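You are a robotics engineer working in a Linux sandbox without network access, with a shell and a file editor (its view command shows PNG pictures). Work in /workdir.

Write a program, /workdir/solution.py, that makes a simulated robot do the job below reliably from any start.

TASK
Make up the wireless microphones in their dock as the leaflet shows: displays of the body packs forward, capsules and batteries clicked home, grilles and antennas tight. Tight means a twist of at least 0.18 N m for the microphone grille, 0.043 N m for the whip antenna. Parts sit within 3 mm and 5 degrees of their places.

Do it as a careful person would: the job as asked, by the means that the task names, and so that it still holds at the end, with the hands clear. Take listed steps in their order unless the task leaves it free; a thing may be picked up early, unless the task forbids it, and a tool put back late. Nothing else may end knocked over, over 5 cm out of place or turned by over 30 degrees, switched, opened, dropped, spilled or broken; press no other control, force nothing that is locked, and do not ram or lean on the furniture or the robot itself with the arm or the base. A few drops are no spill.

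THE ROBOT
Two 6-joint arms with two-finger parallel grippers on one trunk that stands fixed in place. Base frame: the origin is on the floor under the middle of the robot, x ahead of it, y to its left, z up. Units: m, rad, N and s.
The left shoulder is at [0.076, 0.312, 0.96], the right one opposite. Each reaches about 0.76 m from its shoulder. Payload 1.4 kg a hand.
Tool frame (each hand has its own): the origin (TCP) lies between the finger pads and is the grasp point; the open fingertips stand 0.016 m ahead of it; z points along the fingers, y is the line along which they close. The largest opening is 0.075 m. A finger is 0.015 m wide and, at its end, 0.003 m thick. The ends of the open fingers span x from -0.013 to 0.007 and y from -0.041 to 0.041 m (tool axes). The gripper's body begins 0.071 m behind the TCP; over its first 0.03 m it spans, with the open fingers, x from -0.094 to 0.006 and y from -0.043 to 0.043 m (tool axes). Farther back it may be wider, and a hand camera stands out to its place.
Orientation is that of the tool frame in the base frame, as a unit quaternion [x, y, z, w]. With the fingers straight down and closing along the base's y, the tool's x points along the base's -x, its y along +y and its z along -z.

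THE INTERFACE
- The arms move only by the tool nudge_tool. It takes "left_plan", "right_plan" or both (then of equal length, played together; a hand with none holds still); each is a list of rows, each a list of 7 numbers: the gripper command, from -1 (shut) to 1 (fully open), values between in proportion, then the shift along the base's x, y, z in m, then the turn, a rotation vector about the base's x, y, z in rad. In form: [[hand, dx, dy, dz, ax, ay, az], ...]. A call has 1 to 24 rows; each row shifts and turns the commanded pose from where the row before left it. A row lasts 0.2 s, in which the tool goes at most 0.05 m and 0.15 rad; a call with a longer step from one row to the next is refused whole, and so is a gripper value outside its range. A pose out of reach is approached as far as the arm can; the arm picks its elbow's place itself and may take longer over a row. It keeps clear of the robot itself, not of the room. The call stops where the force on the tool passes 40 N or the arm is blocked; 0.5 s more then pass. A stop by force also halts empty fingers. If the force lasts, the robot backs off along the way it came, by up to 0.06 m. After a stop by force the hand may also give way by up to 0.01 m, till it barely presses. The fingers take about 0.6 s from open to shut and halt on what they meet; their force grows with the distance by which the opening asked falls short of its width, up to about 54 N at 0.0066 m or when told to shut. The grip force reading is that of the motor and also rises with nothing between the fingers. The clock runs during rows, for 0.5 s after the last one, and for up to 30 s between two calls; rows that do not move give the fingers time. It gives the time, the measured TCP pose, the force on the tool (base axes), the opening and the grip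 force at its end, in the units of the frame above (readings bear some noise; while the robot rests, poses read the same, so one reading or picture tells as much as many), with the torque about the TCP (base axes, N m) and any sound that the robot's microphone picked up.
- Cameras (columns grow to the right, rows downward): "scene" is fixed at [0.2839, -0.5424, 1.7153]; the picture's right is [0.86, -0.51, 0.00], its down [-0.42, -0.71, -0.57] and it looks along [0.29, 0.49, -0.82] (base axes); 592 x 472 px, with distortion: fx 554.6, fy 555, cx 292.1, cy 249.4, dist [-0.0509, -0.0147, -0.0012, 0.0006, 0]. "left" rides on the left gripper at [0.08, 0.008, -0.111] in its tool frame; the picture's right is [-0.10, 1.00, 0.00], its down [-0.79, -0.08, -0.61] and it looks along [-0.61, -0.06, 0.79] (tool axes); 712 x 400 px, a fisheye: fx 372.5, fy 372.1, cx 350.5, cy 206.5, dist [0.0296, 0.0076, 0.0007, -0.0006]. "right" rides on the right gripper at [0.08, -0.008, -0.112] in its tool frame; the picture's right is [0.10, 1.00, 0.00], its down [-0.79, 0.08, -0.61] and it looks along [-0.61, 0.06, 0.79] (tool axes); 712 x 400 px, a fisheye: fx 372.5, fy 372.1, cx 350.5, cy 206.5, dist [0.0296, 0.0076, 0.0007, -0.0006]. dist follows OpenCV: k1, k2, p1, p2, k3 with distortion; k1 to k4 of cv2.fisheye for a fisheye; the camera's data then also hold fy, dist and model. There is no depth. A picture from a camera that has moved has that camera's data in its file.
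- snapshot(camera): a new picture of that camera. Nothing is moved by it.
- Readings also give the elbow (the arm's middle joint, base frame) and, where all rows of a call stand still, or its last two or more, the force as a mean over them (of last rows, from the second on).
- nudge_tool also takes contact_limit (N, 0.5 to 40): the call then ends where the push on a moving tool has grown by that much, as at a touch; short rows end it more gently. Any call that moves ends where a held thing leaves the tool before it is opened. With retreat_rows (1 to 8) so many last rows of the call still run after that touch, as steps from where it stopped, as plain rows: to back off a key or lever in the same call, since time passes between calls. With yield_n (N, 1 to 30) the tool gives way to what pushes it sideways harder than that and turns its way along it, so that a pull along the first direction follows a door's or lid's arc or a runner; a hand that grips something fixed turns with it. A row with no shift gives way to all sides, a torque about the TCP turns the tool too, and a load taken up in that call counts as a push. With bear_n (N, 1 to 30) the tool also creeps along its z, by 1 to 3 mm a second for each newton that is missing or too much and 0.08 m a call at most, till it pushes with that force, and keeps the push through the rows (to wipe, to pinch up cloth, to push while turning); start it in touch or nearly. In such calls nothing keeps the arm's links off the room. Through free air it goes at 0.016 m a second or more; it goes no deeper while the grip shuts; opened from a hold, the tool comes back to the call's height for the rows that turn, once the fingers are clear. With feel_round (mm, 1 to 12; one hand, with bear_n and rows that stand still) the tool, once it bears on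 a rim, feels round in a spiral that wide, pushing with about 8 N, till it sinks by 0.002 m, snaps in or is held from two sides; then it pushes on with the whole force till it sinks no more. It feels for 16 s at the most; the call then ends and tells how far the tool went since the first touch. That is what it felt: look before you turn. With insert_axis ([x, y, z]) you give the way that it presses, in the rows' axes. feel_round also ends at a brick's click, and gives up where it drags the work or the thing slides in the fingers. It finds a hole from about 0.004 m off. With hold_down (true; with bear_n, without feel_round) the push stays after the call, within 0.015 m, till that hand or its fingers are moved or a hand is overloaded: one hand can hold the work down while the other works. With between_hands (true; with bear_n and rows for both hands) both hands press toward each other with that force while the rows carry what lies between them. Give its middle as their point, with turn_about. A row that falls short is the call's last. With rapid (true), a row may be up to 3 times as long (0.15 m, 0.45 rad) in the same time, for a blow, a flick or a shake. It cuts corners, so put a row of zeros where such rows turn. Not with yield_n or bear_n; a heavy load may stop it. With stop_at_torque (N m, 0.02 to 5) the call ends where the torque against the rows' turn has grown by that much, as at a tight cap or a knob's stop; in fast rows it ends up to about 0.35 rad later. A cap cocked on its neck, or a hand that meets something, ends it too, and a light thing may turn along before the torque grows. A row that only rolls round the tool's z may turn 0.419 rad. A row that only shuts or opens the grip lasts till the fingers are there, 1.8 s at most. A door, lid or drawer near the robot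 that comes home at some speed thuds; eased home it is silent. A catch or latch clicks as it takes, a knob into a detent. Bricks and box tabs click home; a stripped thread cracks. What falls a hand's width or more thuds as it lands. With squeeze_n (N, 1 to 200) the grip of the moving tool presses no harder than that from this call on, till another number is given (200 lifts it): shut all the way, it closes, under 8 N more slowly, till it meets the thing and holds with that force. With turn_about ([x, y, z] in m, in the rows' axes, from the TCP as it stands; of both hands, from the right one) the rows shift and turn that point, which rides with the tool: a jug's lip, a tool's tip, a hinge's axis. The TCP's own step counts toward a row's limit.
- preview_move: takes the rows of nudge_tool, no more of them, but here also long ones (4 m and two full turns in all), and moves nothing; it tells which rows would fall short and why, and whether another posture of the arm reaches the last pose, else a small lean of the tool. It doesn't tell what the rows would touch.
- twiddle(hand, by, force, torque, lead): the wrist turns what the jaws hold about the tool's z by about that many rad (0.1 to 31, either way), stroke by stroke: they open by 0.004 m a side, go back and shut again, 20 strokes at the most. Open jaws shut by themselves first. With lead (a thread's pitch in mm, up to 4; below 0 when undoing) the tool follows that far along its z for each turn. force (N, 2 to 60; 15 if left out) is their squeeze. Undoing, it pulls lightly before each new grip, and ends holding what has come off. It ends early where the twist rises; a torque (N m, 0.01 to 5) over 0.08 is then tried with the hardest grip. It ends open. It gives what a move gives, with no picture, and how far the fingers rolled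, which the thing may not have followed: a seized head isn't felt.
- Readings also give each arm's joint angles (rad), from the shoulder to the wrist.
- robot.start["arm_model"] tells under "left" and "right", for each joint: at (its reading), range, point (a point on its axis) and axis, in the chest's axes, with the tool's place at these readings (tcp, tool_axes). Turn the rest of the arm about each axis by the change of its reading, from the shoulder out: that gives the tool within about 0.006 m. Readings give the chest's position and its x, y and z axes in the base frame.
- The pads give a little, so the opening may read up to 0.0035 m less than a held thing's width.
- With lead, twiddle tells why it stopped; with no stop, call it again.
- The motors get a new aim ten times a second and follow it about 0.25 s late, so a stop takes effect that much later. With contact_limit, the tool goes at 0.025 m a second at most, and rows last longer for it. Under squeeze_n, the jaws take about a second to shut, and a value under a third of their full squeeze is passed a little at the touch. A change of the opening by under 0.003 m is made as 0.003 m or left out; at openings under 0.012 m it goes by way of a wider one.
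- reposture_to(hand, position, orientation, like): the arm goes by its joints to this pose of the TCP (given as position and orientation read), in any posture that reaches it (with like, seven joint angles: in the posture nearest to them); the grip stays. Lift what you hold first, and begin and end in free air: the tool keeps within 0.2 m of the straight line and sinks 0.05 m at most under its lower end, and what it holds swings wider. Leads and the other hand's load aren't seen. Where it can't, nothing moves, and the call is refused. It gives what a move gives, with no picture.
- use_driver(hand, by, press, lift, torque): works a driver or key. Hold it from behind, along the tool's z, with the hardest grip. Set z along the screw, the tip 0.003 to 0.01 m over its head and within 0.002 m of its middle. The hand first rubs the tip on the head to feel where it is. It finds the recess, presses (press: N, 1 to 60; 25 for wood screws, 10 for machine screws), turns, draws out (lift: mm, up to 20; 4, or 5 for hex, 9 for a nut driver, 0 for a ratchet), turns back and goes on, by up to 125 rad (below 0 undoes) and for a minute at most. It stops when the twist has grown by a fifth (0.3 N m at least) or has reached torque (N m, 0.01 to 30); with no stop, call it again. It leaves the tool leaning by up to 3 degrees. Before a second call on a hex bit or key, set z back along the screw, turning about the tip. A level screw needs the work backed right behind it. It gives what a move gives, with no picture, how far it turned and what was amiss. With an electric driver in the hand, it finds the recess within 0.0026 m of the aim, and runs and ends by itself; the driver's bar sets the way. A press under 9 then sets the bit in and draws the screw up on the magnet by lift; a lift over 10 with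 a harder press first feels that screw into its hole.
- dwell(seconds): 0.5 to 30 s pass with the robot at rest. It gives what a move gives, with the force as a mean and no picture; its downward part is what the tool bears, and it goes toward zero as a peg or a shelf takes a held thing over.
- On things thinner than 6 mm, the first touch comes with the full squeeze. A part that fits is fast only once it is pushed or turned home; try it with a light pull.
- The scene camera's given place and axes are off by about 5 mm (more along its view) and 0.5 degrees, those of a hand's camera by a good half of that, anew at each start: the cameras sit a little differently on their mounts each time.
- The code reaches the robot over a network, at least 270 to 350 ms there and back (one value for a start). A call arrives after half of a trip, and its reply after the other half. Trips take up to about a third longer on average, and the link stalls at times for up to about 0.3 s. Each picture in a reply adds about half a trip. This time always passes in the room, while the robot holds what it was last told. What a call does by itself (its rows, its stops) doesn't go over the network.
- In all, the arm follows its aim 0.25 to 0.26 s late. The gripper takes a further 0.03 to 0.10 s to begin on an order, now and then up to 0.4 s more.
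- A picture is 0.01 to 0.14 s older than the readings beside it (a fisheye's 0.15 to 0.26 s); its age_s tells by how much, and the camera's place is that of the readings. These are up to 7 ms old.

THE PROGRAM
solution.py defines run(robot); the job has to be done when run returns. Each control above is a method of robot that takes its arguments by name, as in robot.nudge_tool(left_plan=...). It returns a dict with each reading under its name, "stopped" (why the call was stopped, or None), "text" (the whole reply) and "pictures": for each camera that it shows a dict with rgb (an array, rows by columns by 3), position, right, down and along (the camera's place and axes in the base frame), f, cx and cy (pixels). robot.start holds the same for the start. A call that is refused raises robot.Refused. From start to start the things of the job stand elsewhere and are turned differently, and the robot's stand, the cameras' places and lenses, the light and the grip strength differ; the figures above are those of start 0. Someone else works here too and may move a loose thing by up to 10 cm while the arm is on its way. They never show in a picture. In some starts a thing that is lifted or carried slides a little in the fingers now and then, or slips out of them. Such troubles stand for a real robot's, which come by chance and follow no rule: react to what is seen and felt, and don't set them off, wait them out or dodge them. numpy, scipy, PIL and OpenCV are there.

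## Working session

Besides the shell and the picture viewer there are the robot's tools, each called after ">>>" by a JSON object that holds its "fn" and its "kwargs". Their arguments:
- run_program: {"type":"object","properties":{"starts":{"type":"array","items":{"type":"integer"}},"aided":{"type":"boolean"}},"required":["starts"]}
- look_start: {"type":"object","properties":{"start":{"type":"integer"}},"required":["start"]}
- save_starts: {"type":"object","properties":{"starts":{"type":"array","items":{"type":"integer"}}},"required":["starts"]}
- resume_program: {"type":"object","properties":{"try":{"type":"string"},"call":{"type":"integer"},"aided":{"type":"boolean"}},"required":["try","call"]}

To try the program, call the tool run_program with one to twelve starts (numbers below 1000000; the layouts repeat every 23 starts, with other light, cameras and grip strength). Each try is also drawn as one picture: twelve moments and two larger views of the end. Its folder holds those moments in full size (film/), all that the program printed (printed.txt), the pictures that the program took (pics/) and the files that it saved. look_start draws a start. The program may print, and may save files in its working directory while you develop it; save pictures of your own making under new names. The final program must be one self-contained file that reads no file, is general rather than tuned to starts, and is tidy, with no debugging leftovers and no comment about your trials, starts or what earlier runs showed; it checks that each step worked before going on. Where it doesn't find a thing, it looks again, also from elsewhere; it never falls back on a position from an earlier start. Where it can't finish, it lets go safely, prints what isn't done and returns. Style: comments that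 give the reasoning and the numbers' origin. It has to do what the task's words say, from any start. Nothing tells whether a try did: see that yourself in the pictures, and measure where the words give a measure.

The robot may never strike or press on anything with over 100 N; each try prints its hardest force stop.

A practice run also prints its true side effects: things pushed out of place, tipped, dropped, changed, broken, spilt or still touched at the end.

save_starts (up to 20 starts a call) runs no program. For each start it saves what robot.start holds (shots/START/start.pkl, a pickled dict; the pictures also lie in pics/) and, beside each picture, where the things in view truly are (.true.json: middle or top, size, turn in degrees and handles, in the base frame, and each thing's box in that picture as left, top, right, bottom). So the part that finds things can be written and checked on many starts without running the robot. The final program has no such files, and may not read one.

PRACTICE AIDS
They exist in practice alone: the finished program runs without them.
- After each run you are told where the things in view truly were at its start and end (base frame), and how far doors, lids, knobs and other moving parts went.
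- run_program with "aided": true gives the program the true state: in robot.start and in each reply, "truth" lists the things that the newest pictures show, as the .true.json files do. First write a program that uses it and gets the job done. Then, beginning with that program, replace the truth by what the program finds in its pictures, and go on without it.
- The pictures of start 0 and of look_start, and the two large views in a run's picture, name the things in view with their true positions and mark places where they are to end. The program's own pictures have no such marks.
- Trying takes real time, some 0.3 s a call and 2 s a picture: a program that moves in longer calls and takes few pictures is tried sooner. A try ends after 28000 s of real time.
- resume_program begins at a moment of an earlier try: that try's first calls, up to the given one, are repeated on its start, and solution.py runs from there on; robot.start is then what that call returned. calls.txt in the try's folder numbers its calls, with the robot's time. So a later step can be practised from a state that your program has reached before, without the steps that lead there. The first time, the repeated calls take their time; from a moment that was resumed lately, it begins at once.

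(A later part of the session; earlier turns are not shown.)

```bash
cd /workdir && sed -i 's/((0, 0), (140, 263), (142, 0))/((0, 0), (140, 263), (193, 0))/; s/(205, 200, 190), tapered=True)/(205, 200, 190), creases=True, tapered=True)/' src/e_world.py && cat > src/g_skills.py <<'EOF'


# ----------------------------------------------------------------------------
# Seats: where each part belongs, and how it goes in
# ----------------------------------------------------------------------------
class Fit:
    """Heights are in mm above a part's final place: it first meets its seat at `entry`, and goes down to
    `landing` by its own weight or is let go there. `aim` is how exactly it has to be lined up, and `play`
    how far it can shift (mm) and lean (degrees) once it sits."""

    def __init__(self, entry, landing, squeeze, aim, play, **station):
        self.entry, self.landing, self.squeeze, self.aim = entry * MM, landing * MM, squeeze, aim * MM
        self.play, self.station = spread_of(play[0], play[1]), {'gap': RELEASE_GAP, **station}


RING_FIT, PACK_FIT = Fit(20, 0, 15, 0.5, (0.3, 0.3)), Fit(36, 0, 40, 0.5, (0.6, 0.7))
FITS = {
    HANDLE: Fit(36, 0, 40, 0.8, (0.4, 0.4)), RED_RING: RING_FIT, BLUE_RING: RING_FIT,
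    CAPSULE: Fit(8, 1.5, 35, 0.5, (0.3, 0.3), pushing=True),
    GRILLE: Fit(36, 3, 30, 0.5, (0.3, 0.3)),
    BLACK_PACK: PACK_FIT, BEIGE_PACK: PACK_FIT,
    # On its short stud the antenna stands safely only once its thread has caught, so it is turned at once.
    ANTENNA: Fit(6, 1.8, 15, 0.4, (0.15, 0.3), swing=3),
    # The antenna stands 6 mm from the battery's side, so the fingers can only start the battery in its slot.
    BATTERY: Fit(47.5, 35.5, 30, 0.5, (0.3, 0.4), gap=5 * MM),
}


class Seat:
    def __init__(self, world, place_name, shape, below, at=(0, 0, 0)):
        self.world, self.shape, self.below, self.home = world, shape, below, shift(np.multiply(at, MM))
        self.name, self.fit, self.done = '%s %s' % (place_name, shape.name), FITS.get(shape), False

    @property
    def part(self):
        return next((thing for thing in self.world.things if thing.seat is self), None)

    def at(self, height):
        """The pose of a part so high above its place."""
        return self.below.part.T @ self.home @ shift(0, 0, height)

    def miss(self, thing):
        """How far a part's foot is off the seat's axis, how high it is above its place, and how much it leans."""
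        local = inverse(self.at(0)) @ thing.T
        return np.hypot(*local[:2, 3]), local[2, 3], angle_between(local[:3, 2], UP)

    def station(self, thing, grasps=None):
        fit = self.fit
        return Station(self.world, thing, self.at(fit.landing), fit.entry - fit.landing + 0.02, grasps=grasps, **fit.station)


# ----------------------------------------------------------------------------
# Carrying things
# ----------------------------------------------------------------------------
IN_HAND = spread_of((1.2, 0.4, 1.2), (0.6, 1.5, 0.6))  # the jaws fix y; a part can slide and rock between them
FULL_SQUEEZE = 200


class Hands:
    def __init__(self, world):
        self.world = world

    def travel(self, arm, q):
        """Go to a posture by a clear way."""
        route = self.world.route(arm, q)
        if route is None:
            raise Trouble('no clear way for the %s arm' % arm.side)
        arm.follow(route)

    def park(self, arm):
        if np.abs(arm.goal - arm.home).max() > 0.1:
            self.travel(arm, arm.home)

    def go_and_view(self, arm, points, cost):
        """Bring an arm's camera to where it sees the points."""
        for q in islice(self.world.viewpoints(arm, np.array(points), cost), 3):
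            route = self.world.route(arm, q)
            if route:
                arm.follow(route)
                return True
        return False

    def call_witness(self, arm, points):
        """A camera judges distance poorly, so the free hand's looks on from the side. Gives the arms that look."""
        sight = points[0] - arm.camera.T[:3, 3]
        heading = np.arctan2(sight[1], sight[0])
        came = self.go_and_view(arm.partner, points, lambda azimuth, elevation, distance: (
            10 * distance + 3 * np.cos(azimuth - heading) ** 2 + 2 * np.abs(elevation - 20 * DEG)))
        return [arm.partner, arm] if came else [arm]

    def see(self, arm, thing):
        length, share = self.world.look(arm).get(thing, (0, 0))
        if length < 8 or share < 0.45:
            raise Trouble('the %s is not where it was thought to be' % thing.name)

    def check_load(self, arm):
        """Make sure that the thing is still in the hand, and see how it lies there now."""
        thing = arm.load
        if arm.width < arm.load_width - 5 * MM:
            self.unload(arm)
            self.world.forget(thing)
            raise Trouble('the %s slipped out of the %s hand' % (thing.name, arm.side))
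        thing.shake(1.5)
        self.see(arm, thing)

    def approach(self, arm, thing, grasp, width, gap):
        """Bring the open jaws round a thing, looking again on the way in."""
        world, opening = self.world, min(width + gap, WIDEST)
        if abs(arm.width - opening) > 2 * MM:
            arm.open_to(opening)
        self.travel(arm, arm.joints(thing.T @ grasp @ shift(0, 0, -BACK_OFF)))
        for back, within in ((0.022, 2 * MM), (0, 1 * MM)):
            self.see(arm, thing)
            T = thing.T @ grasp @ shift(0, 0, -back)
            path = arm.line(T)
            if joint_room(path).min() < 0.02 or world.room(arm, path, opening, low=True).min() < -1.5 * MM:
                raise Trouble('the %s lies otherwise than planned for' % thing.name)
            arm.go(T, 0.5, within)
        if np.linalg.norm(gap_between(arm.T, T)) > 4 * MM:
            raise Trouble('the fingers did not get round the %s' % thing.name)

    def grip(self, arm, thing, width, squeeze):
        arm.shut(squeeze)
        if not -5 * MM < arm.width - width < 3 * MM:
            arm.open_to(width + RELEASE_GAP)
            raise Trouble('the jaws did not close on the %s' % thing.name)

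    def pick(self, arm, thing, start, g):
        """Take a thing from its station in grasp number g, and lift it."""
        grasp, width = start.grasps.T[g], start.grasps.width[g]
        thing.origin = thing.origin @ inverse(thing.T) @ start.pose_for(self.world.arms.index(arm), g)
        self.park(arm.partner)
        self.approach(arm, thing, grasp, width, start.gap)
        self.grip(arm, thing, width, FITS[thing.shape].squeeze)
        # Closing centres the part and turns it square to the pads; the rest stays as it lay.
        miss = gap(inverse(arm.T) @ thing.T @ grasp, np.eye(4)) * [1, 0, 1, 0, 1, 0]
        thing.rest_on(arm, small_move(miss) @ inverse(grasp), IN_HAND, np.zeros(3))
        thing.seat, arm.load, arm.load_width = None, thing, arm.width
        arm.lag.carry(0.6)
        arm.go(shift(0, 0, start.lift) @ arm.T)
        self.check_load(arm)

    def tool_for(self, arm, T):
        """The tool pose that gives the held thing the pose T."""
        return T @ inverse(arm.load.local)

    def held_grasp(self, arm):
        return Grasps([(inverse(arm.load.local), arm.load_width + MM, 0.0)])

    def carry_to(self, arm, T):
        """Bring the held thing to a pose in the air; if it has slid on the way, allow for that."""
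        self.travel(arm, arm.joints(self.tool_for(arm, T)))
        self.check_load(arm)

    def unload(self, arm):
        arm.load = None
        arm.lag.carry(0)

    def back_off(self, arm):
        path = arm.line(arm.T @ shift(0, 0, -BACK_OFF), arm.T)
        reachable = np.cumprod(joint_room(path) > 0).sum()
        arm.follow(path[:max(reachable, 1)], speed=0.5)

    def let_go(self, arm, gap):
        self.unload(arm)
        arm.open_to(arm.width + gap + 1.5 * MM)
        self.back_off(arm)
        arm.allow_for_strain()

    def put_down(self, arm, T):
        thing = arm.load
        self.carry_to(arm, shift(0, 0, 0.03) @ T)
        arm.go(self.tool_for(arm, shift(0, 0, 0.006) @ T), within=2 * MM)
        arm.follow(arm.line(self.tool_for(arm, shift(0, 0, -0.003) @ T)), speed=0.2, free=False)
        thing.rest_on(None, shift(*(thing.T - T)[:2, 3], 0) @ T, RESTING)
        thing.shake(2)
        self.let_go(arm, APPROACH_GAP / 2)
        self.see(arm, thing)

    def stops(self, thing, grasps=None):
        """Stations where a thing could be put down on the way."""
        shape = thing.shape
        return [Station(self.world, thing, resting(shape, rest, xy, heading), grasps=grasps, toll=1.2)
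                for xy in self.world.free_spots(thing) for rest in RESTS.get(shape, [UPRIGHT])
                for heading in ([0] if shape in ROUND and rest is UPRIGHT else np.arange(0, 360, 20) * DEG)]

    def set_aside(self, arm, wanted=None):
        """Put the held thing down at the wanted pose or, if it lies in the hand unfit for that, wherever it can go."""
        a, grasp = self.world.arms.index(arm), self.held_grasp(arm)
        stops = sorted(self.stops(arm.load, grasp), key=lambda stop: stop.best()[a, 0])
        if wanted is not None:
            stops.insert(0, Station(self.world, arm.load, wanted, grasps=grasp))
        for stop in stops:
            if stop.best()[a, 0] < NO and stop.check().best()[a, 0] < NO:
                return self.put_down(arm, stop.pose_for(a, 0))
        raise Trouble('no place to put the %s down' % arm.load.name)

    def plan(self, thing, seat):
        """Legs that bring a thing to its seat. Between close neighbours the jaws open less."""
        goal, stops = seat.station(thing), self.stops(thing)
        lift = FITS[thing.shape].entry + 0.01 if thing.parent and thing.shape is not ANTENNA else 0.03
        for opening in (APPROACH_GAP, RELEASE_GAP):
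            legs = plan_legs(Station(self.world, thing, thing.T, lift, opening), goal, stops)
            if legs:
                return legs
        return None

    def fetch(self, things, seat):
        """Get one of the things into a hand that can seat it. Gives that arm and the part's spin on the seat."""
        for _ in range(5):
            thing, legs = next(((t, legs) for t in things for legs in [self.plan(t, seat)] if legs), (None, None))
            if not legs:
                raise Trouble('no grasp brings a %s to its place' % seat.shape.name)
            a, g, start, end = legs[0]
            arm, things = self.world.arms[a], [thing]
            print('  legs', [(self.world.arms[l[0]].side, int(TILTS[l[1] % len(TILTS)] / DEG + .5), int(l[1] // len(TILTS)), round(float(l[2].best()[l[0], l[1]]), 1), round(float(l[3].best()[l[0], l[1]]), 1)) for l in legs])  # DEV
            self.pick(arm, thing, start, g)
            if len(legs) > 1:
                self.set_aside(arm, end.T)
                continue
            goal = seat.station(thing, self.held_grasp(arm)).check()
            if goal.best()[a, 0] < NO:
                return arm, inverse(goal.T) @ goal.pose_for(a, 0)
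            self.set_aside(arm)
        raise Trouble('the %s took too many grasps' % seat.shape.name)
EOF
cat > src/h_fitting.py <<'EOF'


# ----------------------------------------------------------------------------
# Fitting parts: setting them in, pressing them home, screwing them tight
# ----------------------------------------------------------------------------
HOVER = 6 * MM
# Where to aim, try by try, when a part lands on the rim of its seat: twice at the middle, then round it.
HOPS = [(0, 0)] * 2 + [(radius * MM * np.cos(a), radius * MM * np.sin(a))
                       for radius, first in ((1.1, 0), (2.0, 30)) for a in (first + np.array([0, 120, 240, 60, 180, 300])) * DEG]


class Fitter(Hands):
    def landing(self, arm, mouth):
        """Turns of turntable, shoulder and elbow that bring the held thing's foot to a point, and how far off
        it would land, sideways and outward, if the shoulder turned alone."""
        foot = arm.load.T[:3, 3]
        J = arm.jacobian_at(foot)[:, :3]
        turns = np.linalg.solve(J, mouth - foot)
        across = J - np.outer(J[:, 1], J[2] / J[2, 1])
        return turns, (np.linalg.norm(across, axis=0) * np.abs(turns))[[0, 2]]

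    def line_up(self, arm, mouth, within):
        """Trim single joints till the shoulder alone would set the held thing's foot on a point.

        Each joint that moves adds its own stick and slip, so the last millimetres are left to just one.
        """
        for _ in range(10):
            turns, miss = self.landing(arm, mouth)
            if miss.max() < within:
                return True
            foot = arm.load.T[:3, 3]
            rise, change = arm.jacobian_at(foot)[2], np.zeros(6)
            change[[0, 2]] = turns[[0, 2]] * (miss > within)
            height = foot[2] - mouth[2] + rise @ change
            if not 3 * MM < height < 10 * MM:
                change[1] = (HOVER - height) / rise[1]
            arm.trim(change)
        return False

    def relax(self, arm):
        """Stop pushing, and stay."""
        arm.follow([arm.q], free=False)
        arm.allow_for_strain()

    def insert(self, arm, seat, spin):
        """Set the held thing into its seat and lower it to its landing. Gives the arms that look on."""
        world, thing, fit = self.world, arm.load, seat.fit
        self.carry_to(arm, seat.at(fit.entry + 0.02) @ spin)
        eyes = self.call_witness(arm, place(seat.at(fit.entry), [(0, 0, 0), (0, 0, 0.008)]))
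        if len(eyes) > 1:
            world.look(arm.partner)

        def tool(height):
            return self.tool_for(arm, seat.at(height) @ spin)

        for hop in HOPS:
            arm.go(tool(fit.entry + HOVER), 0.3, 2 * MM, thing.local[:3, 3])
            for _ in range(3):
                for eye in eyes:
                    world.look(eye)
                mouth = place(seat.at(fit.entry - MM), (*hop, 0))
                was = self.landing(arm, mouth)[1].max()
                if self.line_up(arm, mouth, fit.aim) and was < 4 * fit.aim:
                    break
            print('   hop', np.array(hop) * 1e3, 'lined up', gap(thing.T, seat.at(fit.entry) @ spin) * 1e3, tr(world, thing))  # DEV
            for _ in range(3):
                turns = self.landing(arm, seat.at(fit.entry - 0.005)[:3, 3])[0]
                arm.trim(np.eye(6)[1] * turns[1])
                if seat.miss(thing)[1] < fit.entry - 0.003:
                    break
            print('   set in', gap(thing.T, seat.at(fit.entry) @ spin) * 1e3, tr(world, thing))  # DEV
            # A part that slips off under a push sends the hand diving, so only one that is well in gets pushed.
            for force, depth in ((0, 0.0025), (2, 0.008), (5, 0.008)):
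                height = seat.miss(thing)[1]
                if fit.landing + 1.5 * MM < height < fit.entry - depth:
                    arm.follow(arm.line(tool(fit.landing - 1.5 * MM), arm.T), speed=0.25, free=False,
                               push=(-force * UP, seat.at(height)[:3, 3]))
                    print('   lowered', force, gap(thing.T, seat.at(fit.landing) @ spin) * 1e3, tr(world, thing))  # DEV
            if seat.miss(thing)[1] < fit.landing + 3 * MM:
                self.relax(arm)
                thing.shake(1)
                seat.below.part.shake(1)
                for eye in eyes:
                    world.look(eye)
                aside, height, _ = seat.miss(thing)
                print('   seen', gap(thing.T, seat.at(fit.landing) @ spin) * 1e3, tr(world, thing, seat.below.part))  # DEV
                if aside < 2.5 * MM and abs(height - fit.landing) < min(3 * MM, 0.5 * (fit.entry - fit.landing)):
                    return eyes
            arm.follow(arm.line(shift(0, 0, fit.entry + HOVER - seat.miss(thing)[1]) @ arm.T, arm.T), speed=0.3)
            arm.allow_for_strain()
            self.check_load(arm)
        raise Trouble('the %s did not go in' % seat.name)

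    def leave_in(self, arm, seat, spin, height):
        """Let go of a part that stands in its seat at about that height."""
        thing = arm.load
        thing.seat = seat
        thing.rest_on(seat.below.part, seat.home @ shift(0, 0, height) @ spin, seat.fit.play, seat.home[:3, 3])
        # Let go above its place, a part may slide down by itself.
        thing.loosen(spread_of((0, 0, 0.5 + 0.3 * height / MM), 0))
        self.let_go(arm, seat.fit.station['gap'])
        self.see(arm, thing)

    def press(self, arm, tool, point):
        """Bear straight down with a point of the tool from the pose `tool`, ever harder, till a click is heard."""
        top = place(tool, point)

        def height():
            return place(arm.T, point)[2]

        def bear(forces, z):
            T = shift(0, 0, z - top[2]) @ tool
            arm.follow([arm.joints(T)] * len(forces), speed=0.25, free=False, rest=2,
                       push=[(-force * UP, place(T, point)) for force in forces])

        force, most = 0.0, min(28, hardest_push(arm.side, arm.q, point))
        for _ in range(30):
            was = height()
            bear([force], was - 4 * MM)
            print('   press %.1f' % force, (place(arm.T, point) - top) * 1e3, arm.force, arm.heard)  # DEV
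            slid = np.linalg.norm((place(arm.T, point) - top)[:2]) > 9 * MM
            stalled = was - height() < 1.5 * MM
            if self.clicked(arm) or slid or (stalled and force == most):
                break
            force = min(force + 2 * stalled, most)
        bear(np.linspace(force, 0, 4)[1:], height() + 0.3 * MM * force)
        arm.allow_for_strain()
        return self.clicked(arm)

    def clicked(self, arm):
        return 'snap' in arm.heard or 'click' in arm.heard

    def press_with_fingertips(self, seat):
        world, thing = self.world, seat.part
        station = Station(world, thing, seat.at(0), seat.miss(thing)[1] + 0.02, 0, PRESSES[thing.shape], pushing=True).check()
        if station.cost.min() == NO:
            raise Trouble('no hand can press the %s' % seat.name)
        a, v, g = np.unravel_index(station.cost.argmin(), station.cost.shape)
        arm, above = world.arms[a], inverse(station.T) @ station.poses[v] @ station.grasps.T[g]
        print('   press with', arm.side, 'tilt %.0f' % (TILTS[g % len(TILTS)] / DEG), 'cost %.1f' % station.cost.min())  # DEV
        self.park(arm.partner)
        arm.shut(10)

        def tool(lift):
            # When the catch gives, the tips slip back toward the arm, so they start beyond the middle.
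            T = seat.at(seat.miss(thing)[1] + lift) @ above
            return shift(2.5 * MM * unit(T[:3, 2] * [1, 1, 0])) @ T

        self.travel(arm, arm.joints(tool(0.015) @ shift(0, 0, -0.03)))
        self.see(arm, thing)
        for eye in self.call_witness(arm, place(thing.T, [(0, 0, thing.shape.size[2])]))[:-1]:
            world.look(eye)
        arm.go(tool(0.003), within=1.5 * MM, point=FINGER_EDGE)
        for eye in world.arms:
            world.look(eye)
        arm.go(tool(0.002), within=1 * MM, point=FINGER_EDGE)
        arm.heard = ''
        clicked = self.press(arm, tool(-PRESS_HOVER), FINGER_EDGE)
        sunk = place(inverse(seat.at(thing.shape.size[2])) @ arm.T, FINGER_EDGE)[2]
        thing.origin = shift(0, 0, (0 if clicked else max(sunk, 0)) - seat.miss(thing)[1]) @ thing.origin
        thing.loosen(spread_of((0, 0, 2), 0))
        arm.go(shift(0, 0, 0.012) @ arm.T)
        self.back_off(arm)
        arm.allow_for_strain()
        arm.open_to(0.05)
        self.see(arm, thing)
        return clicked


class Strokes:
    """A hand that stands round an upright part and turns it clockwise, a swing at a time."""

    def __init__(self, hands, arm, thing, swing):
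        self.hands, self.arm, self.thing = hands, arm, thing
        _, g, self.low, self.high, self.door = swing
        self.grasp, self.width = TURNING[thing.shape].T[g], TURNING[thing.shape].width[g]
        self.heading, self.turned = self.door, 0.0
        print('   strokes', arm.side, 'tilt %.0f' % (TILTS[g % len(TILTS)] / DEG), 'cost %.1f' % swing[0], np.array(swing[2:]) / DEG)  # DEV
        hands.approach(arm, thing, rot_z(self.door) @ self.grasp, self.width, SWING_GAP)
        # A look from each end of the swing teaches the estimate this arm's errors there.
        for end in (self.low, self.high):
            self.axis = thing.T
            self.swing_to(end)
            hands.see(arm, thing)
        self.axis = thing.T

    def swing_to(self, heading, **options):
        headings = np.linspace(self.heading, heading, int(abs(heading - self.heading) / (6 * DEG)) + 2)[1:]
        self.heading = heading
        self.arm.follow(self.arm.joints(self.axis @ rot_z(headings) @ self.grasp), **options)

    def stroke(self, squeeze):
        """Gives the twist that each arm reads at the stroke's end. The squeeze limits it: the pads slip first."""
        arm = self.arm
        self.swing_to(self.high)
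        self.hands.grip(arm, self.thing, self.width, squeeze)
        self.swing_to(self.low, speed=0.8, free=False, rest=2)
        twists = arm.torque[2], -arm.partner.torque[2]
        print('   stroke sq %.0f' % squeeze, 'twist %.2f %.2f' % twists, 'miss', gap(arm.T, arm.tool(arm.goal))[:3] * 1e3, tr(self.hands.world, self.thing, self.thing.parent))  # DEV
        self.turned += self.high - self.low
        arm.open_to(self.width + SWING_GAP)
        return twists

    def leave(self):
        self.swing_to(self.door)
        self.hands.back_off(self.arm)
EOF
cat > src/i_job.py <<'EOF'


# ----------------------------------------------------------------------------
# The job
# ----------------------------------------------------------------------------
TURN = 2 * np.pi
ATTEMPTS = 6


class Job(Fitter):
    def __init__(self, robot):
        super().__init__(World(robot))
        world = self.world
        self.dock = Seat(world, 'the', DOCK, None)
        channels = ('CH1', 'CH2', 'CH3', 'CH4')
        # The seats in the leaflet's order. Their places are measured from parts that sit home.
        handles = [Seat(world, name, HANDLE, self.dock, (*xy, 10)) for name, xy in zip(channels, SOCKETS)]
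        packs = [Seat(world, name, shape, self.dock, (x, y + 0.5, 10))
                 for name, shape, (x, y) in zip(channels[2:], (BLACK_PACK, BEIGE_PACK), POCKETS)]

        def pair(shapes, below, at):
            return [Seat(world, seat.name[:3], shape, seat, at) for shape, seat in zip(shapes, below)]

        self.seats = (handles + pair((RED_RING, BLUE_RING), handles, (0, 0, 135))
                      + pair([CAPSULE] * 2, handles, (0, 0, 155.5)) + pair([GRILLE] * 2, handles, (0, 0, 147))
                      + packs + pair([ANTENNA] * 2, packs, (22, 0, 82.5)) + pair([BATTERY] * 2, packs, (-8.8, 0, 33.6)))

    def mount(self, seat):
        """Bring a loose part to its seat and leave it there. A capsule is clicked home while still held."""
        loose = sorted(self.loose(seat.shape), key=lambda t: np.linalg.norm(t.middle - seat.at(0)[:3, 3]))
        arm, spin = self.fetch(loose, seat)
        arm.heard, thing, height = '', arm.load, seat.fit.landing
        self.insert(arm, seat, spin)
        if seat.shape is CAPSULE:
            seat.clicked = self.clicked(arm) or self.press(arm, self.tool_for(arm, seat.at(height) @ spin), thing.local[:3, 3])
            height = 0
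        elif seat.shape is ANTENNA:
            self.park(arm.partner)
            spins = spin @ rot_z(-np.arange(5, 31, 5) * DEG)
            arm.follow(arm.joints(self.tool_for(arm, seat.at(height - MM) @ spins)), speed=0.6, free=False)
            spin = spins[-1]
        self.leave_in(arm, seat, spin, height)

    def lone_strokes(self, thing):
        swings = [Swings(self.world, arm, thing.T, TURNING[thing.shape]).widest() for arm in self.world.arms]
        a = np.argmin([swing[0] for swing in swings])
        if swings[a][0] == NO:
            raise Trouble('no hand can turn the %s' % thing.name)
        self.park(self.world.arms[a].partner)
        return Strokes(self, self.world.arms[a], thing, swings[a])

    def sink(self, seat):
        """A part that has been screwed down is at its final height."""
        seat.part.origin = shift(0, 0, -seat.miss(seat.part)[1]) @ seat.part.origin
        seat.part.loosen(spread_of((0, 0, 1), 0))

    def screw_antenna(self, seat):
        """The pocket holds the pack. The thread is three turns long; then the pads slip, the later the harder they grip."""
        strokes = self.lone_strokes(seat.part)
        friction = []
        while seat.turned + strokes.turned < 2.6 * TURN or len(friction) < 2:
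            friction.append(strokes.stroke(6)[0])
        tight = 0
        while tight < 2 and strokes.turned < 6 * TURN:
            # The arm's own friction reads as 0.05 N m or so; a twist counts that stands well clear of it.
            tight += strokes.stroke(30)[0] - min(np.median(friction), 0.08) > 2 * 0.043
        seat.turned += strokes.turned
        strokes.leave()
        self.sink(seat)
        self.see(strokes.arm, seat.part)
        if tight < 2:
            raise Trouble('the %s did not come tight' % seat.name)

    def screw_grille(self, seat):
        """One hand runs the grille down its three turns. Then the handle spins along, so the other has to hold it."""
        world, grille, handle = self.world, seat.part, seat.below.part
        if seat.turned < 3.4 * TURN:
            strokes = self.lone_strokes(grille)
            while seat.turned + strokes.turned < 3.4 * TURN:
                strokes.stroke(10)
            seat.turned += strokes.turned
            strokes.leave()
            self.sink(seat)
            self.see(strokes.arm, grille)
        plan = plan_pair(world, handle, grille, handle.T, world.arms)
        print('   pair cost %.1f' % plan[0])  # DEV
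        if plan[0] == NO:
            return self.tighten_in_air(seat)
        _, holder, hold, swing = plan
        self.park(holder.partner)
        self.approach(holder, handle, hold, HOLDING.width[0], SWING_GAP)
        self.grip(holder, handle, HOLDING.width[0], FULL_SQUEEZE)
        tight = self.tighten(holder, grille, swing)
        self.let_go(holder, SWING_GAP)
        if not tight:
            raise Trouble('the %s did not come tight' % seat.name)

    def tighten(self, holder, grille, swing):
        """The holding arm stands still, so its wrist reads the twist to about 0.04 N m."""
        grille.parent.shake(1)
        strokes = Strokes(self, holder.partner, grille, swing)
        squeeze, twist, idle = 24, 0, -holder.torque[2]
        while twist < 0.3 and strokes.turned < 3 * TURN:
            twist = strokes.stroke(squeeze)[1] - idle
            if twist > 0.1:
                squeeze = min(1.3 * squeeze, 54)
        strokes.leave()
        self.park(holder.partner)
        return twist >= 0.3

    def tighten_in_air(self, seat):
        """Only one arm reaches the socket: it lifts the microphone toward the other, and puts it back after."""
        world, grille, socket, handle = self.world, seat.part, seat.below, seat.below.part
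        start = Station(world, handle, handle.T, socket.fit.entry + 0.02, SWING_GAP, HOLDING).check()
        flatness = 20 * place(HOLDING.T, (-0.09, 0, -0.07))[:, 0, 2]
        if start.cost.min() == NO:
            raise Trouble('no hand can hold the %s' % socket.name)
        a, g = np.unravel_index((start.best() + flatness).argmin(), start.best().shape)
        holder = world.arms[a]
        self.pick(holder, handle, start, g)
        holder.shut(FULL_SQUEEZE)
        places = [shift(x, y, handle.T[2, 3] + 0.03) for x in (0.4, 0.5, 0.6) for y in (-0.1, 0, 0.1)]
        plans = [plan_pair(world, handle, grille, T, [holder], self.held_grasp(holder)) for T in places]
        k = np.argmin([plan[0] for plan in plans])
        print('   air', [round(float(plan[0]), 1) for plan in plans])  # DEV
        tight = False
        if plans[k][0] < NO:
            _, _, hold, (cost, g, *headings) = plans[k]
            self.carry_to(holder, places[k] @ hold @ handle.local)
            # The swing's headings were counted from the handle before it was turned.
            spin = hold @ handle.local
            turned = np.arctan2(spin[1, 0], spin[0, 0])
            tight = self.tighten(holder, grille, (cost, g, *(np.array(headings) - turned)))
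        self.put_back(holder, socket)
        if not tight:
            raise Trouble('the %s did not come tight' % seat.name)

    def put_back(self, arm, seat):
        self.check_load(arm)
        a, goal = self.world.arms.index(arm), seat.station(arm.load, self.held_grasp(arm)).check()
        if goal.best()[a, 0] == NO:
            raise Trouble('the %s cannot go back as it is held' % seat.name)
        spin = inverse(goal.T) @ goal.pose_for(a, 0)
        self.insert(arm, seat, spin)
        self.leave_in(arm, seat, spin, 0)

    def complete(self, seat):
        if seat.part is None:
            seat.clicked, seat.turned = False, 0.0
            self.mount(seat)
        if seat.shape in PRESSES and not seat.clicked:
            seat.clicked = self.press_with_fingertips(seat)
            if not seat.clicked:
                raise Trouble('the %s did not click' % seat.name)
        elif seat.shape is GRILLE:
            self.screw_grille(seat)
        elif seat.shape is ANTENNA:
            self.screw_antenna(seat)
        aside, height, lean = seat.miss(seat.part)
        print('   result', np.array([aside / MM, height / MM, lean / DEG]), vs_truth(self.world, seat.part))  # DEV
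        if np.hypot(aside, height) > 3 * MM or lean > 5 * DEG:
            seat.part.seat = None
            raise Trouble('the %s does not sit in its place' % seat.name)

    def clear_hands(self):
        """After trouble: put down what is held, let go of what is gripped, and bring both arms home."""
        for arm in sorted(self.world.arms, key=lambda arm: arm.load is not None):
            for _ in range(3):
                try:
                    if arm.load:
                        self.check_load(arm)
                        self.set_aside(arm)
                    if arm.grip < 0 and arm.width > 5 * MM and arm.grip == -1:
                        arm.open_to(arm.width + RELEASE_GAP)
                    self.park(arm)
                    break
                except Trouble as trouble:
                    print(trouble)

    def work(self):
        self.survey()
        self.world.all(DOCK)[0].seat, self.dock.done = self.dock, True
        self.do_seats()

    def do_seats(self):
        for seat in self.seats:
            for _ in range(ATTEMPTS if seat.below.done and not seat.done else 0):
                print('== %s  t=%.0f' % (seat.name, self.world.robot.t))  # DEV
                try:
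                    self.complete(seat)
                    seat.done = True
                    checkpoint(self.world.robot, self)  # DEV
                    break
                except Trouble as trouble:
                    print('TROUBLE', trouble)
                    self.clear_hands()
        self.clear_hands()
        for seat in self.seats:
            if not seat.done:
                print('not done:', seat.name)
EOF
python3 - <<'EOF'
p='/workdir/src/g_skills.py'; s=open(p).read()
s=s.replace("np.linalg.norm(gap_between(arm.T, T))","np.linalg.norm((arm.T - T)[:3, 3])")
open(p,'w').write(s)
p='/workdir/dev/dbg.py'; s=open(p).read()
s=s.replace("self.other(arm)","arm.partner")
s=s.replace("isinstance(v, (Shape, Grasps))","isinstance(v, (Shape, Grasps, Fit))")
s=s.replace("'robot': robot}); return ids","'robot': robot}); ids.update({'fit%d' % i: f for i, f in enumerate(FITS.values())}); return ids")
open(p,'w').write(s)
EOF
cat > dev/aided.py <<'EOF'
def _survey(self):
    w = self.world; things_from_truth(w, w.robot.truth)
    for arm, s in zip(w.arms, (1, -1)):
        for hd, r, z, t, roll in ((-0.5, 0.36, 0.97, 15, 0), (-0.55, 0.45, 0.96, 35, -0.5), (0.1, 0.42, 0.95, 25, -0.7), (-0.6, 0.54, 0.93, 50, 0.1)):
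            T = shift(BASE[arm.side][0] + r * np.cos(hd), BASE[arm.side][1] + s * r * np.sin(hd), z) @ leaning(s * (hd + roll), t * DEG)
            if w.room(arm, arm.joints(T)[None], .075)[0] < .025: continue
            self.travel(arm, arm.joints(T)); v = w.snap(arm); things_from_truth(w, w.robot.truth); w.look(arm, v)
        self.park(arm)
Job.survey = _survey
def _loose(self, shape):
    w = self.world
    want = 1 + (shape in (HANDLE, CAPSULE, GRILLE, ANTENNA, BATTERY))
    stale = [t for t in w.all(shape) if t.seat is None and not t.parent]
    w.robot.snapshot(camera='scene')
    c = [t for t in w.robot.truth if TRUE_SHAPES.get(t['name']) is shape]
    for t in stale:
        if len(c) == want and min(np.linalg.norm(t.middle - x['centre']) for x in c) > .015: w.things.remove(t); print('stale', t.name)
    if len(w.all(shape)) < want: things_from_truth(w, c)
    return [t for t in w.all(shape) if t.seat is None]
Job.loose = _loose
World.forget = lambda self, thing: self.things.remove(thing)
def _spots(self, thing):
    grid = np.stack(np.meshgrid(np.arange(0.3, 0.62, 0.02), np.arange(-0.6, 0.61, 0.02), [TABLE_Z + 0.008]), -1).reshape(-1, 3)
    free = np.min([t.shape.distance(place(inverse(t.T), grid)) for t in self.things if t is not thing], 0) - thing.shape.radius
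    if not hasattr(self, 'hull'): self.hull = ConvexHull([t.middle[:2] for t in self.things]).equations
    inside = (grid[:, :2] @ self.hull[:, :2].T + self.hull[:, 2]).max(1) < 0.03 - thing.shape.radius
    grid, free = grid[(free > 0.015) & inside], free[(free > 0.015) & inside]
    if not len(grid): return []
    wanted = [(0.36, 0), (0.48, 0)] + [(x, s * y) for s in (1, -1) for x, y in ((0.36, 0.17), (0.34, 0.36), (0.48, 0.2), (0.46, 0.44), (0.58, 0.32))]
    picks = {np.argmin(np.linalg.norm(grid[:, :2] - w, axis=1) - 2 * np.minimum(free, 0.06)) for w in wanted}
    return grid[sorted(picks), :2]
World.free_spots = _spots
EOF
cat > dev/full.py <<'EOF'
def run(robot):
    Job(Spy(robot)).work()
EOF
dev/build.sh dev/aided.py dev/full.py && echo ok
```

```text
ok
```

```bash
cd /workdir && cat > dev/feas.py <<'EOF'
from offline import *
import sys,time
G=load('/workdir/dev/aided.py'); globals().update(G)
import builtins; print=builtins.print
for n in map(int,sys.argv[1:]):
    r=Fake(n); job=Job(r); w=job.world; things_from_truth(w,r.truth); t0=time.time()
    w.all(DOCK)[0].seat=job.dock; out=[]
    for seat in job.seats:
        loose=sorted([t for t in w.all(seat.shape) if t.seat is None],key=lambda t:np.linalg.norm(t.middle-seat.at(0)[:3,3]))
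        tag=seat.name[2]+seat.shape.name[:3]
        if not loose: thing=Thing(w,seat.shape,np.eye(4),RESTING); w.things.append(thing); s='unseen'
        else:
            thing,legs=next(((t,l) for t in loose for l in [job.plan(t,seat)] if l),(loose[0],None))
            if legs: s=''.join('LR'[l[0]] for l in legs)+'%.0f'%max(max(l[2].best()[l[0],l[1]],l[3].best()[l[0],l[1]]) for l in legs)
            else: s='NONE(pick %d seat %d)'%(np.isfinite(Station(w,thing,thing.T).check().best()).sum(),np.isfinite(seat.station(thing).check().best()).sum())
            if legs and seat.shape is CAPSULE:
                a,g,_,e=legs[-1]; s+='/%.0fN'%hardest_push(w.arms[a].side,e.q[a,0,e.cost[a,:,g].argmin(),g],np.zeros(3))
        thing.seat=seat; thing.rest_on(seat.below.part,seat.home,seat.fit.play)
        if seat.shape in TURNING:
            sw=min((Swings(w,a,thing.T,TURNING[seat.shape]).widest() for a in w.arms),key=lambda s:s[0]); s+='/sw%.0f'%((sw[3]-sw[2])/DEG) if sw[0]<NO else '/NOSWING'
        if seat.shape is GRILLE:
            p=plan_pair(w,thing.parent,thing,thing.parent.T,w.arms); s+='/p%.0f'%p[0]+(':%.0f'%((p[3][3]-p[3][2])/DEG) if p[0]<NO else '')
        if seat.shape is BATTERY:
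            st=Station(w,thing,seat.at(0),.045,0,PRESSES[BATTERY],pushing=True).check()
            a,v,g=np.unravel_index(st.cost.argmin(),st.cost.shape); s+='/pr%.0f:%.0fN'%(st.cost.min(),hardest_push(w.arms[a].side,st.q[a,0,v,g],FINGER_EDGE))
        out.append(tag+' '+s)
    print(n,'%.0fs'%(time.time()-t0),' | '.join(out),flush=True)
EOF
(python3 dev/feas.py 0 1 2 3 4 5 6 7 8 9 10 11 > /tmp/f1.txt 2>&1 & python3 dev/feas.py 12 13 14 15 16 17 18 19 20 21 22 > /tmp/f2.txt 2>&1; wait); cat /tmp/f1.txt /tmp/f2.txt
```

```text
0 31s 1han NONE(pick 11 seat 82) | 2han NONE(pick 10 seat 67) | 1red L1 | 2blu NONE(pick 15 seat 42) | 1cap LL2/29N | 2cap L2/29N | 1gri L1/sw95/p4:75 | 2gri NONE(pick 25 seat 22)/sw55/pinf | 3bla RR2 | 4bei RR2 | 3ant NONE(pick 37 seat 30)/sw65 | 4ant NONE(pick 40 seat 24)/sw70 | 3bat R2/pr3:21N | 4bat RR2/pr3:22N
1 28s 1han L1 | 2han L1 | 1red LR2 | 2blu L1 | 1cap R3/27N | 2cap L2/34N | 1gri R1/sw100/p4:45 | 2gri R1/sw100/p6:25 | 3bla R2 | 4bei RL2 | 3ant L1/sw100 | 4ant L1/sw100 | 3bat R2/pr1:29N | 4bat RL3/pr1:29N
2 19s 1han L5 | 2han NONE(pick 12 seat 120) | 1red NONE(pick 0 seat 46) | 2blu L1 | 1cap L2/30N | 2cap L2/33N | 1gri L1/sw100/p5:60 | 2gri L1/sw95/p5:60 | 3bla RR2 | 4bei RL2 | 3ant R1/sw100 | 4ant R1/sw100 | 3bat R2/pr1:29N | 4bat R3/pr1:29N
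3 19s 1han L1 | 2han NONE(pick 12 seat 97) | 1red L1 | 2blu L1 | 1cap L1/30N | 2cap NONE(pick 0 seat 105) | 1gri L1/sw95/p5:55 | 2gri L1/sw90/p4:65 | 3bla RL2 | 4bei LL2 | 3ant L1/sw100 | 4ant L1/sw100 | 3bat L2/pr1:29N | 4bat RL3/pr1:29N
4 23s 1han NONE(pick 16 seat 138) | 2han NONE(pick 16 seat 114) | 1red L1 | 2blu L1 | 1cap L2/28N | 2cap L3/33N | 1gri L1/sw100/p3:70 | 2gri L1/sw100/p4:90 | 3bla NONE(pick 110 seat 0) | 4bei NONE(pick 78 seat 0) | 3ant L1/sw30 | 4ant NONE(pick 60 seat 12)/sw30 | 3bat NONE(pick 52 seat 0)/pr1:33N | 4bat NONE(pick 26 seat 0)/pr1:34N
5 23s 1han NONE(pick 20 seat 128) | 2han NONE(pick 14 seat 122) | 1red R1 | 2blu R1 | 1cap LR2/29N | 2cap RR2/32N | 1gri R1/sw100/p6:30 | 2gri R1/sw90/p5:30 | 3bla RR2 | 4bei RR2 | 3ant R1/sw100 | 4ant R1/sw100 | 3bat RR3/pr1:29N | 4bat R2/pr1:29N
6 23s 1han L2 | 2han L3 | 1red L1 | 2blu L1 | 1cap L2/29N | 2cap L2/30N | 1gri L1/sw100/p3:95 | 2gri L1/sw90/p5:30 | 3bla RR2 | 4bei R1 | 3ant R1/sw95 | 4ant R1/sw100 | 3bat RL3/pr1:29N | 4bat RL3/pr1:29N
7 25s 1han LR2 | 2han L2 | 1red LR2 | 2blu LR2 | 1cap R2/30N | 2cap R1/30N | 1gri R1/sw100/p4:50 | 2gri R1/sw85/p6:25 | 3bla RR2 | 4bei RL2 | 3ant L1/sw100 | 4ant L2/sw100 | 3bat R3/pr1:30N | 4bat NONE(pick 0 seat 28)/pr1:29N
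8 18s 1han NONE(pick 5 seat 52) | 2han L3 | 1red R1 | 2blu R1 | 1cap RR2/30N | 2cap NONE(pick 0 seat 76) | 1gri R1/sw90/pinf | 2gri LR2/sw60/p7:20 | 3bla RL2 | 4bei L1 | 3ant R1/sw85 | 4ant L1/sw100 | 3bat R2/pr1:28N | 4bat R2/pr1:29N
9 28s 1han L3 | 2han L1 | 1red L1 | 2blu L1 | 1cap LL2/33N | 2cap LL2/30N | 1gri L1/sw100/p4:70 | 2gri L1/sw80/p5:60 | 3bla R2 | 4bei RR2 | 3ant R1/sw100 | 4ant R1/sw100 | 3bat RL3/pr1:29N | 4bat R2/pr1:29N
10 16s 1han L3 | 2han L3 | 1red L1 | 2blu R1 | 1cap L1/31N | 2cap R1/30N | 1gri L1/sw100/p4:70 | 2gri R1/sw85/p7:15 | 3bla NONE(pick 59 seat 0) | 4bei R1 | 3ant R1/sw95 | 4ant R1/sw95 | 3bat R3/pr1:29N | 4bat NONE(pick 0 seat 24)/pr1:29N
11 25s 1han L3 | 2han NONE(pick 14 seat 107) | 1red L1 | 2blu L1 | 1cap RR2/29N | 2cap R2/32N | 1gri L1/sw100/p4:60 | 2gri L1/sw85/p8:15 | 3bla R2 | 4bei RR2 | 3ant R1/sw100 | 4ant R1/sw100 | 3bat RR3/pr1:30N | 4bat NONE(pick 0 seat 58)/pr1:29N
12 29s 1han NONE(pick 20 seat 77) | 2han NONE(pick 8 seat 81) | 1red R1 | 2blu R1 | 1cap RR2/30N | 2cap R2/30N | 1gri R1/sw100/pinf | 2gri R1/sw75/p4:55 | 3bla RR2 | 4bei RL2 | 3ant R1/sw90 | 4ant R1/sw100 | 3bat R3/pr1:29N | 4bat RL3/pr1:29N
13 26s 1han L1 | 2han LL2 | 1red LR2 | 2blu R1 | 1cap L3/24N | 2cap LR2/31N | 1gri R1/sw100/p6:30 | 2gri R1/sw100/p4:65 | 3bla RL2 | 4bei L2 | 3ant R1/sw100 | 4ant R2/sw100 | 3bat R3/pr1:30N | 4bat R2/pr1:31N
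14 27s 1han L1 | 2han L1 | 1red L1 | 2blu L1 | 1cap R4/25N | 2cap L1/30N | 1gri L1/sw100/p4:35 | 2gri L1/sw100/p5:35 | 3bla RL2 | 4bei RL2 | 3ant L1/sw90 | 4ant L1/sw90 | 3bat LL3/pr1:29N | 4bat RL3/pr1:29N
15 36s 1han L1 | 2han L1 | 1red L1 | 2blu R2 | 1cap LL2/30N | 2cap LL2/32N | 1gri R2/sw100/p4:30 | 2gri R1/sw100/p4:40 | 3bla LR2 | 4bei R1 | 3ant R1/sw100 | 4ant R1/sw100 | 3bat RL3/pr1:29N | 4bat RL3/pr1:85N
16 23s 1han L2 | 2han L1 | 1red LR2 | 2blu R1 | 1cap R2/30N | 2cap L2/31N | 1gri R1/sw100/p6:25 | 2gri R1/sw85/pinf | 3bla RL2 | 4bei RL2 | 3ant L1/sw90 | 4ant L1/sw100 | 3bat R2/pr1:29N | 4bat NONE(pick 0 seat 28)/pr1:29N
17 20s 1han L2 | 2han NONE(pick 6 seat 109) | 1red L1 | 2blu L1 | 1cap L3/30N | 2cap L2/30N | 1gri L1/sw100/p5:25 | 2gri R1/sw85/p7:35 | 3bla R2 | 4bei RR2 | 3ant R1/sw100 | 4ant R1/sw100 | 3bat RR3/pr1:29N | 4bat NONE(pick 0 seat 40)/pr1:29N
18 18s 1han L2 | 2han NONE(pick 11 seat 146) | 1red L1 | 2blu L1 | 1cap L2/31N | 2cap L2/34N | 1gri R2/sw100/p3:60 | 2gri R1/sw100/p4:65 | 3bla R2 | 4bei R1 | 3ant R1/sw100 | 4ant R1/sw100 | 3bat R2/pr1:29N | 4bat R2/pr1:29N
19 22s 1han L2 | 2han L1 | 1red L1 | 2blu L1 | 1cap L2/31N | 2cap RR2/29N | 1gri L1/sw95/p5:50 | 2gri R1/sw75/p6:25 | 3bla RLR2 | 4bei R2 | 3ant R1/sw100 | 4ant R1/sw100 | 3bat R3/pr1:29N | 4bat R3/pr1:29N
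20 20s 1han L1 | 2han L1 | 1red L1 | 2blu L1 | 1cap L1/30N | 2cap NONE(pick 0 seat 132) | 1gri L1/sw100/p3:100 | 2gri R2/sw100/p7:20 | 3bla R2 | 4bei RR2 | 3ant R1/sw80 | 4ant R1/sw85 | 3bat RR3/pr1:28N | 4bat NONE(pick 0 seat 40)/pr1:29N
21 25s 1han L2 | 2han NONE(pick 3 seat 154) | 1red L1 | 2blu L1 | 1cap LR2/30N | 2cap RL2/34N | 1gri L1/sw100/p4:95 | 2gri R1/sw100/p3:100 | 3bla R2 | 4bei R2 | 3ant R1/sw100 | 4ant R1/sw100 | 3bat RR3/pr1:30N | 4bat RR3/pr1:29N
22 33s 1han L1 | 2han L1 | 1red R1 | 2blu R1 | 1cap L2/31N | 2cap L1/30N | 1gri R1/sw100/p4:50 | 2gri L1/sw100/p4:65 | 3bla L2 | 4bei RL2 | 3ant R1/sw100 | 4ant NONE(pick 40 seat 64)/sw100 | 3bat R3/pr1:29N | 4bat RL4/pr1:29N
```

```bash
cd /workdir && cat > dev/feas2.py <<'EOF'
from offline import *
import sys,time
G=load('/workdir/dev/aided.py'); globals().update(G)
import builtins; print=builtins.print
for n in range(23):
    r=Fake(n); job=Job(r); w=job.world; things_from_truth(w,r.truth)
    order=[HANDLE,RED_RING,BLUE_RING,CAPSULE,GRILLE,BLACK_PACK,BEIGE_PACK,ANTENNA,BATTERY]
    for shape in order:
        for t in w.all(shape):
            s=Station(w,t,t.T,gap=RELEASE_GAP); reach=np.isfinite(s.best()).sum(); room=np.isfinite(s.check().best()).sum()
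            if room<4:
                d=[t.middle[:2]-BASE[a][:2] for a in BASE]; d=min(d,key=np.linalg.norm)
                ang=wrap(np.arctan2(t.T[1,2],t.T[0,2])-np.arctan2(d[1],d[0]))/DEG
                near=sorted((float(o.shape.distance(place(inverse(o.T)@t.T,t.shape.skin)).min()),o.name) for o in w.things if o is not t)[:2]
                print(n,t.name,t.middle[:2]*1e3,'r %.3f ang %.0f reach %d room %d'%(np.linalg.norm(d),ang,reach,room),[(int(a*1e3),b) for a,b in near])
        for t in w.all(shape): w.things.remove(t)
    if len({x['name'] for x in r.truth})<12: print(n,'names',len({x['name'] for x in r.truth}))
print({x['name'] for n in range(23) for x in Fake(n).truth})
EOF
python3 dev/feas2.py
```

```text
0 names 11
1 names 11
2 red ring [718.  11.] r 0.719 ang 24 reach 42 room 0 [(60, 'dock'), (202, 'antenna')]
2 names 10
3 capsule [ 638. -118.] r 0.606 ang -110 reach 0 room 0 [(63, 'dock'), (108, 'beige pack')]
3 names 11
4 names 11
5 capsule [630.  56.] r 0.620 ang -42 reach 24 room 2 [(35, 'dock'), (240, 'capsule')]
5 names 11
6 names 11
7 battery [ 616. -280.] r 0.556 ang -104 reach 0 room 0 [(45, 'dock'), (94, 'battery')]
7 names 11
8 capsule [586. -70.] r 0.574 ang -15 reach 42 room 0 [(41, 'dock'), (44, 'beige pack')]
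8 names 11
9 names 11
10 battery [ 613. -544.] r 0.604 ang -60 reach 50 room 0 [(156, 'holder'), (252, 'battery')]
10 names 11
11 capsule [ 544. -269.] r 0.485 ang 22 reach 36 room 2 [(45, 'dock'), (80, 'holder')]
11 battery [ 648. -442.] r 0.605 ang -69 reach 0 room 0 [(168, 'holder'), (192, 'dock')]
11 names 11
12 names 11
13 names 11
14 names 11
15 blue ring [ 207. -271.] r 0.150 ang -11 reach 75 room 2 [(71, 'holder'), (73, 'dock')]
15 capsule [202. -64.] r 0.275 ang 117 reach 249 room 2 [(65, 'black pack'), (144, 'dock')]
15 grille [ 201. -425.] r 0.188 ang 42 reach 39 room 2 [(66, 'holder'), (80, 'grille')]
15 names 11
16 names 11
17 battery [ 690. -389.] r 0.636 ang 61 reach 24 room 0 [(140, 'holder'), (180, 'dock')]
17 names 11
18 names 11
19 names 11
20 capsule [185.  94.] r 0.241 ang -88 reach 179 room 0 [(81, 'capsule'), (160, 'black pack')]
20 battery [ 736. -276.] r 0.676 ang -46 reach 24 room 0 [(37, 'battery'), (105, 'holder')]
20 names 11
21 names 11
22 names 11
{'microphone handle', 'red channel ring', 'microphone grille', 'parts holder', 'black body pack', 'blue channel ring', 'charging dock', 'whip antenna', 'slim battery', 'beige body pack', 'microphone capsule'}
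```

```bash
cd /workdir && python3 - <<'EOF'
import cv2,numpy as np
ims=[cv2.resize(cv2.imread(f'shots/{n}/pics/000_scene.png'),(395,315),interpolation=cv2.INTER_AREA) for n in (0,2,3,4,5,7,8,10,12,15,16,20)]
for im,n in zip(ims,(0,2,3,4,5,7,8,10,12,15,16,20)): cv2.putText(im,str(n),(3,20),0,.7,(0,255,255),2)
cv2.imwrite('view/a.png',np.vstack([np.hstack(ims[i:i+4]) for i in range(0,12,4)]))
EOF
```

```text
(no output)
```

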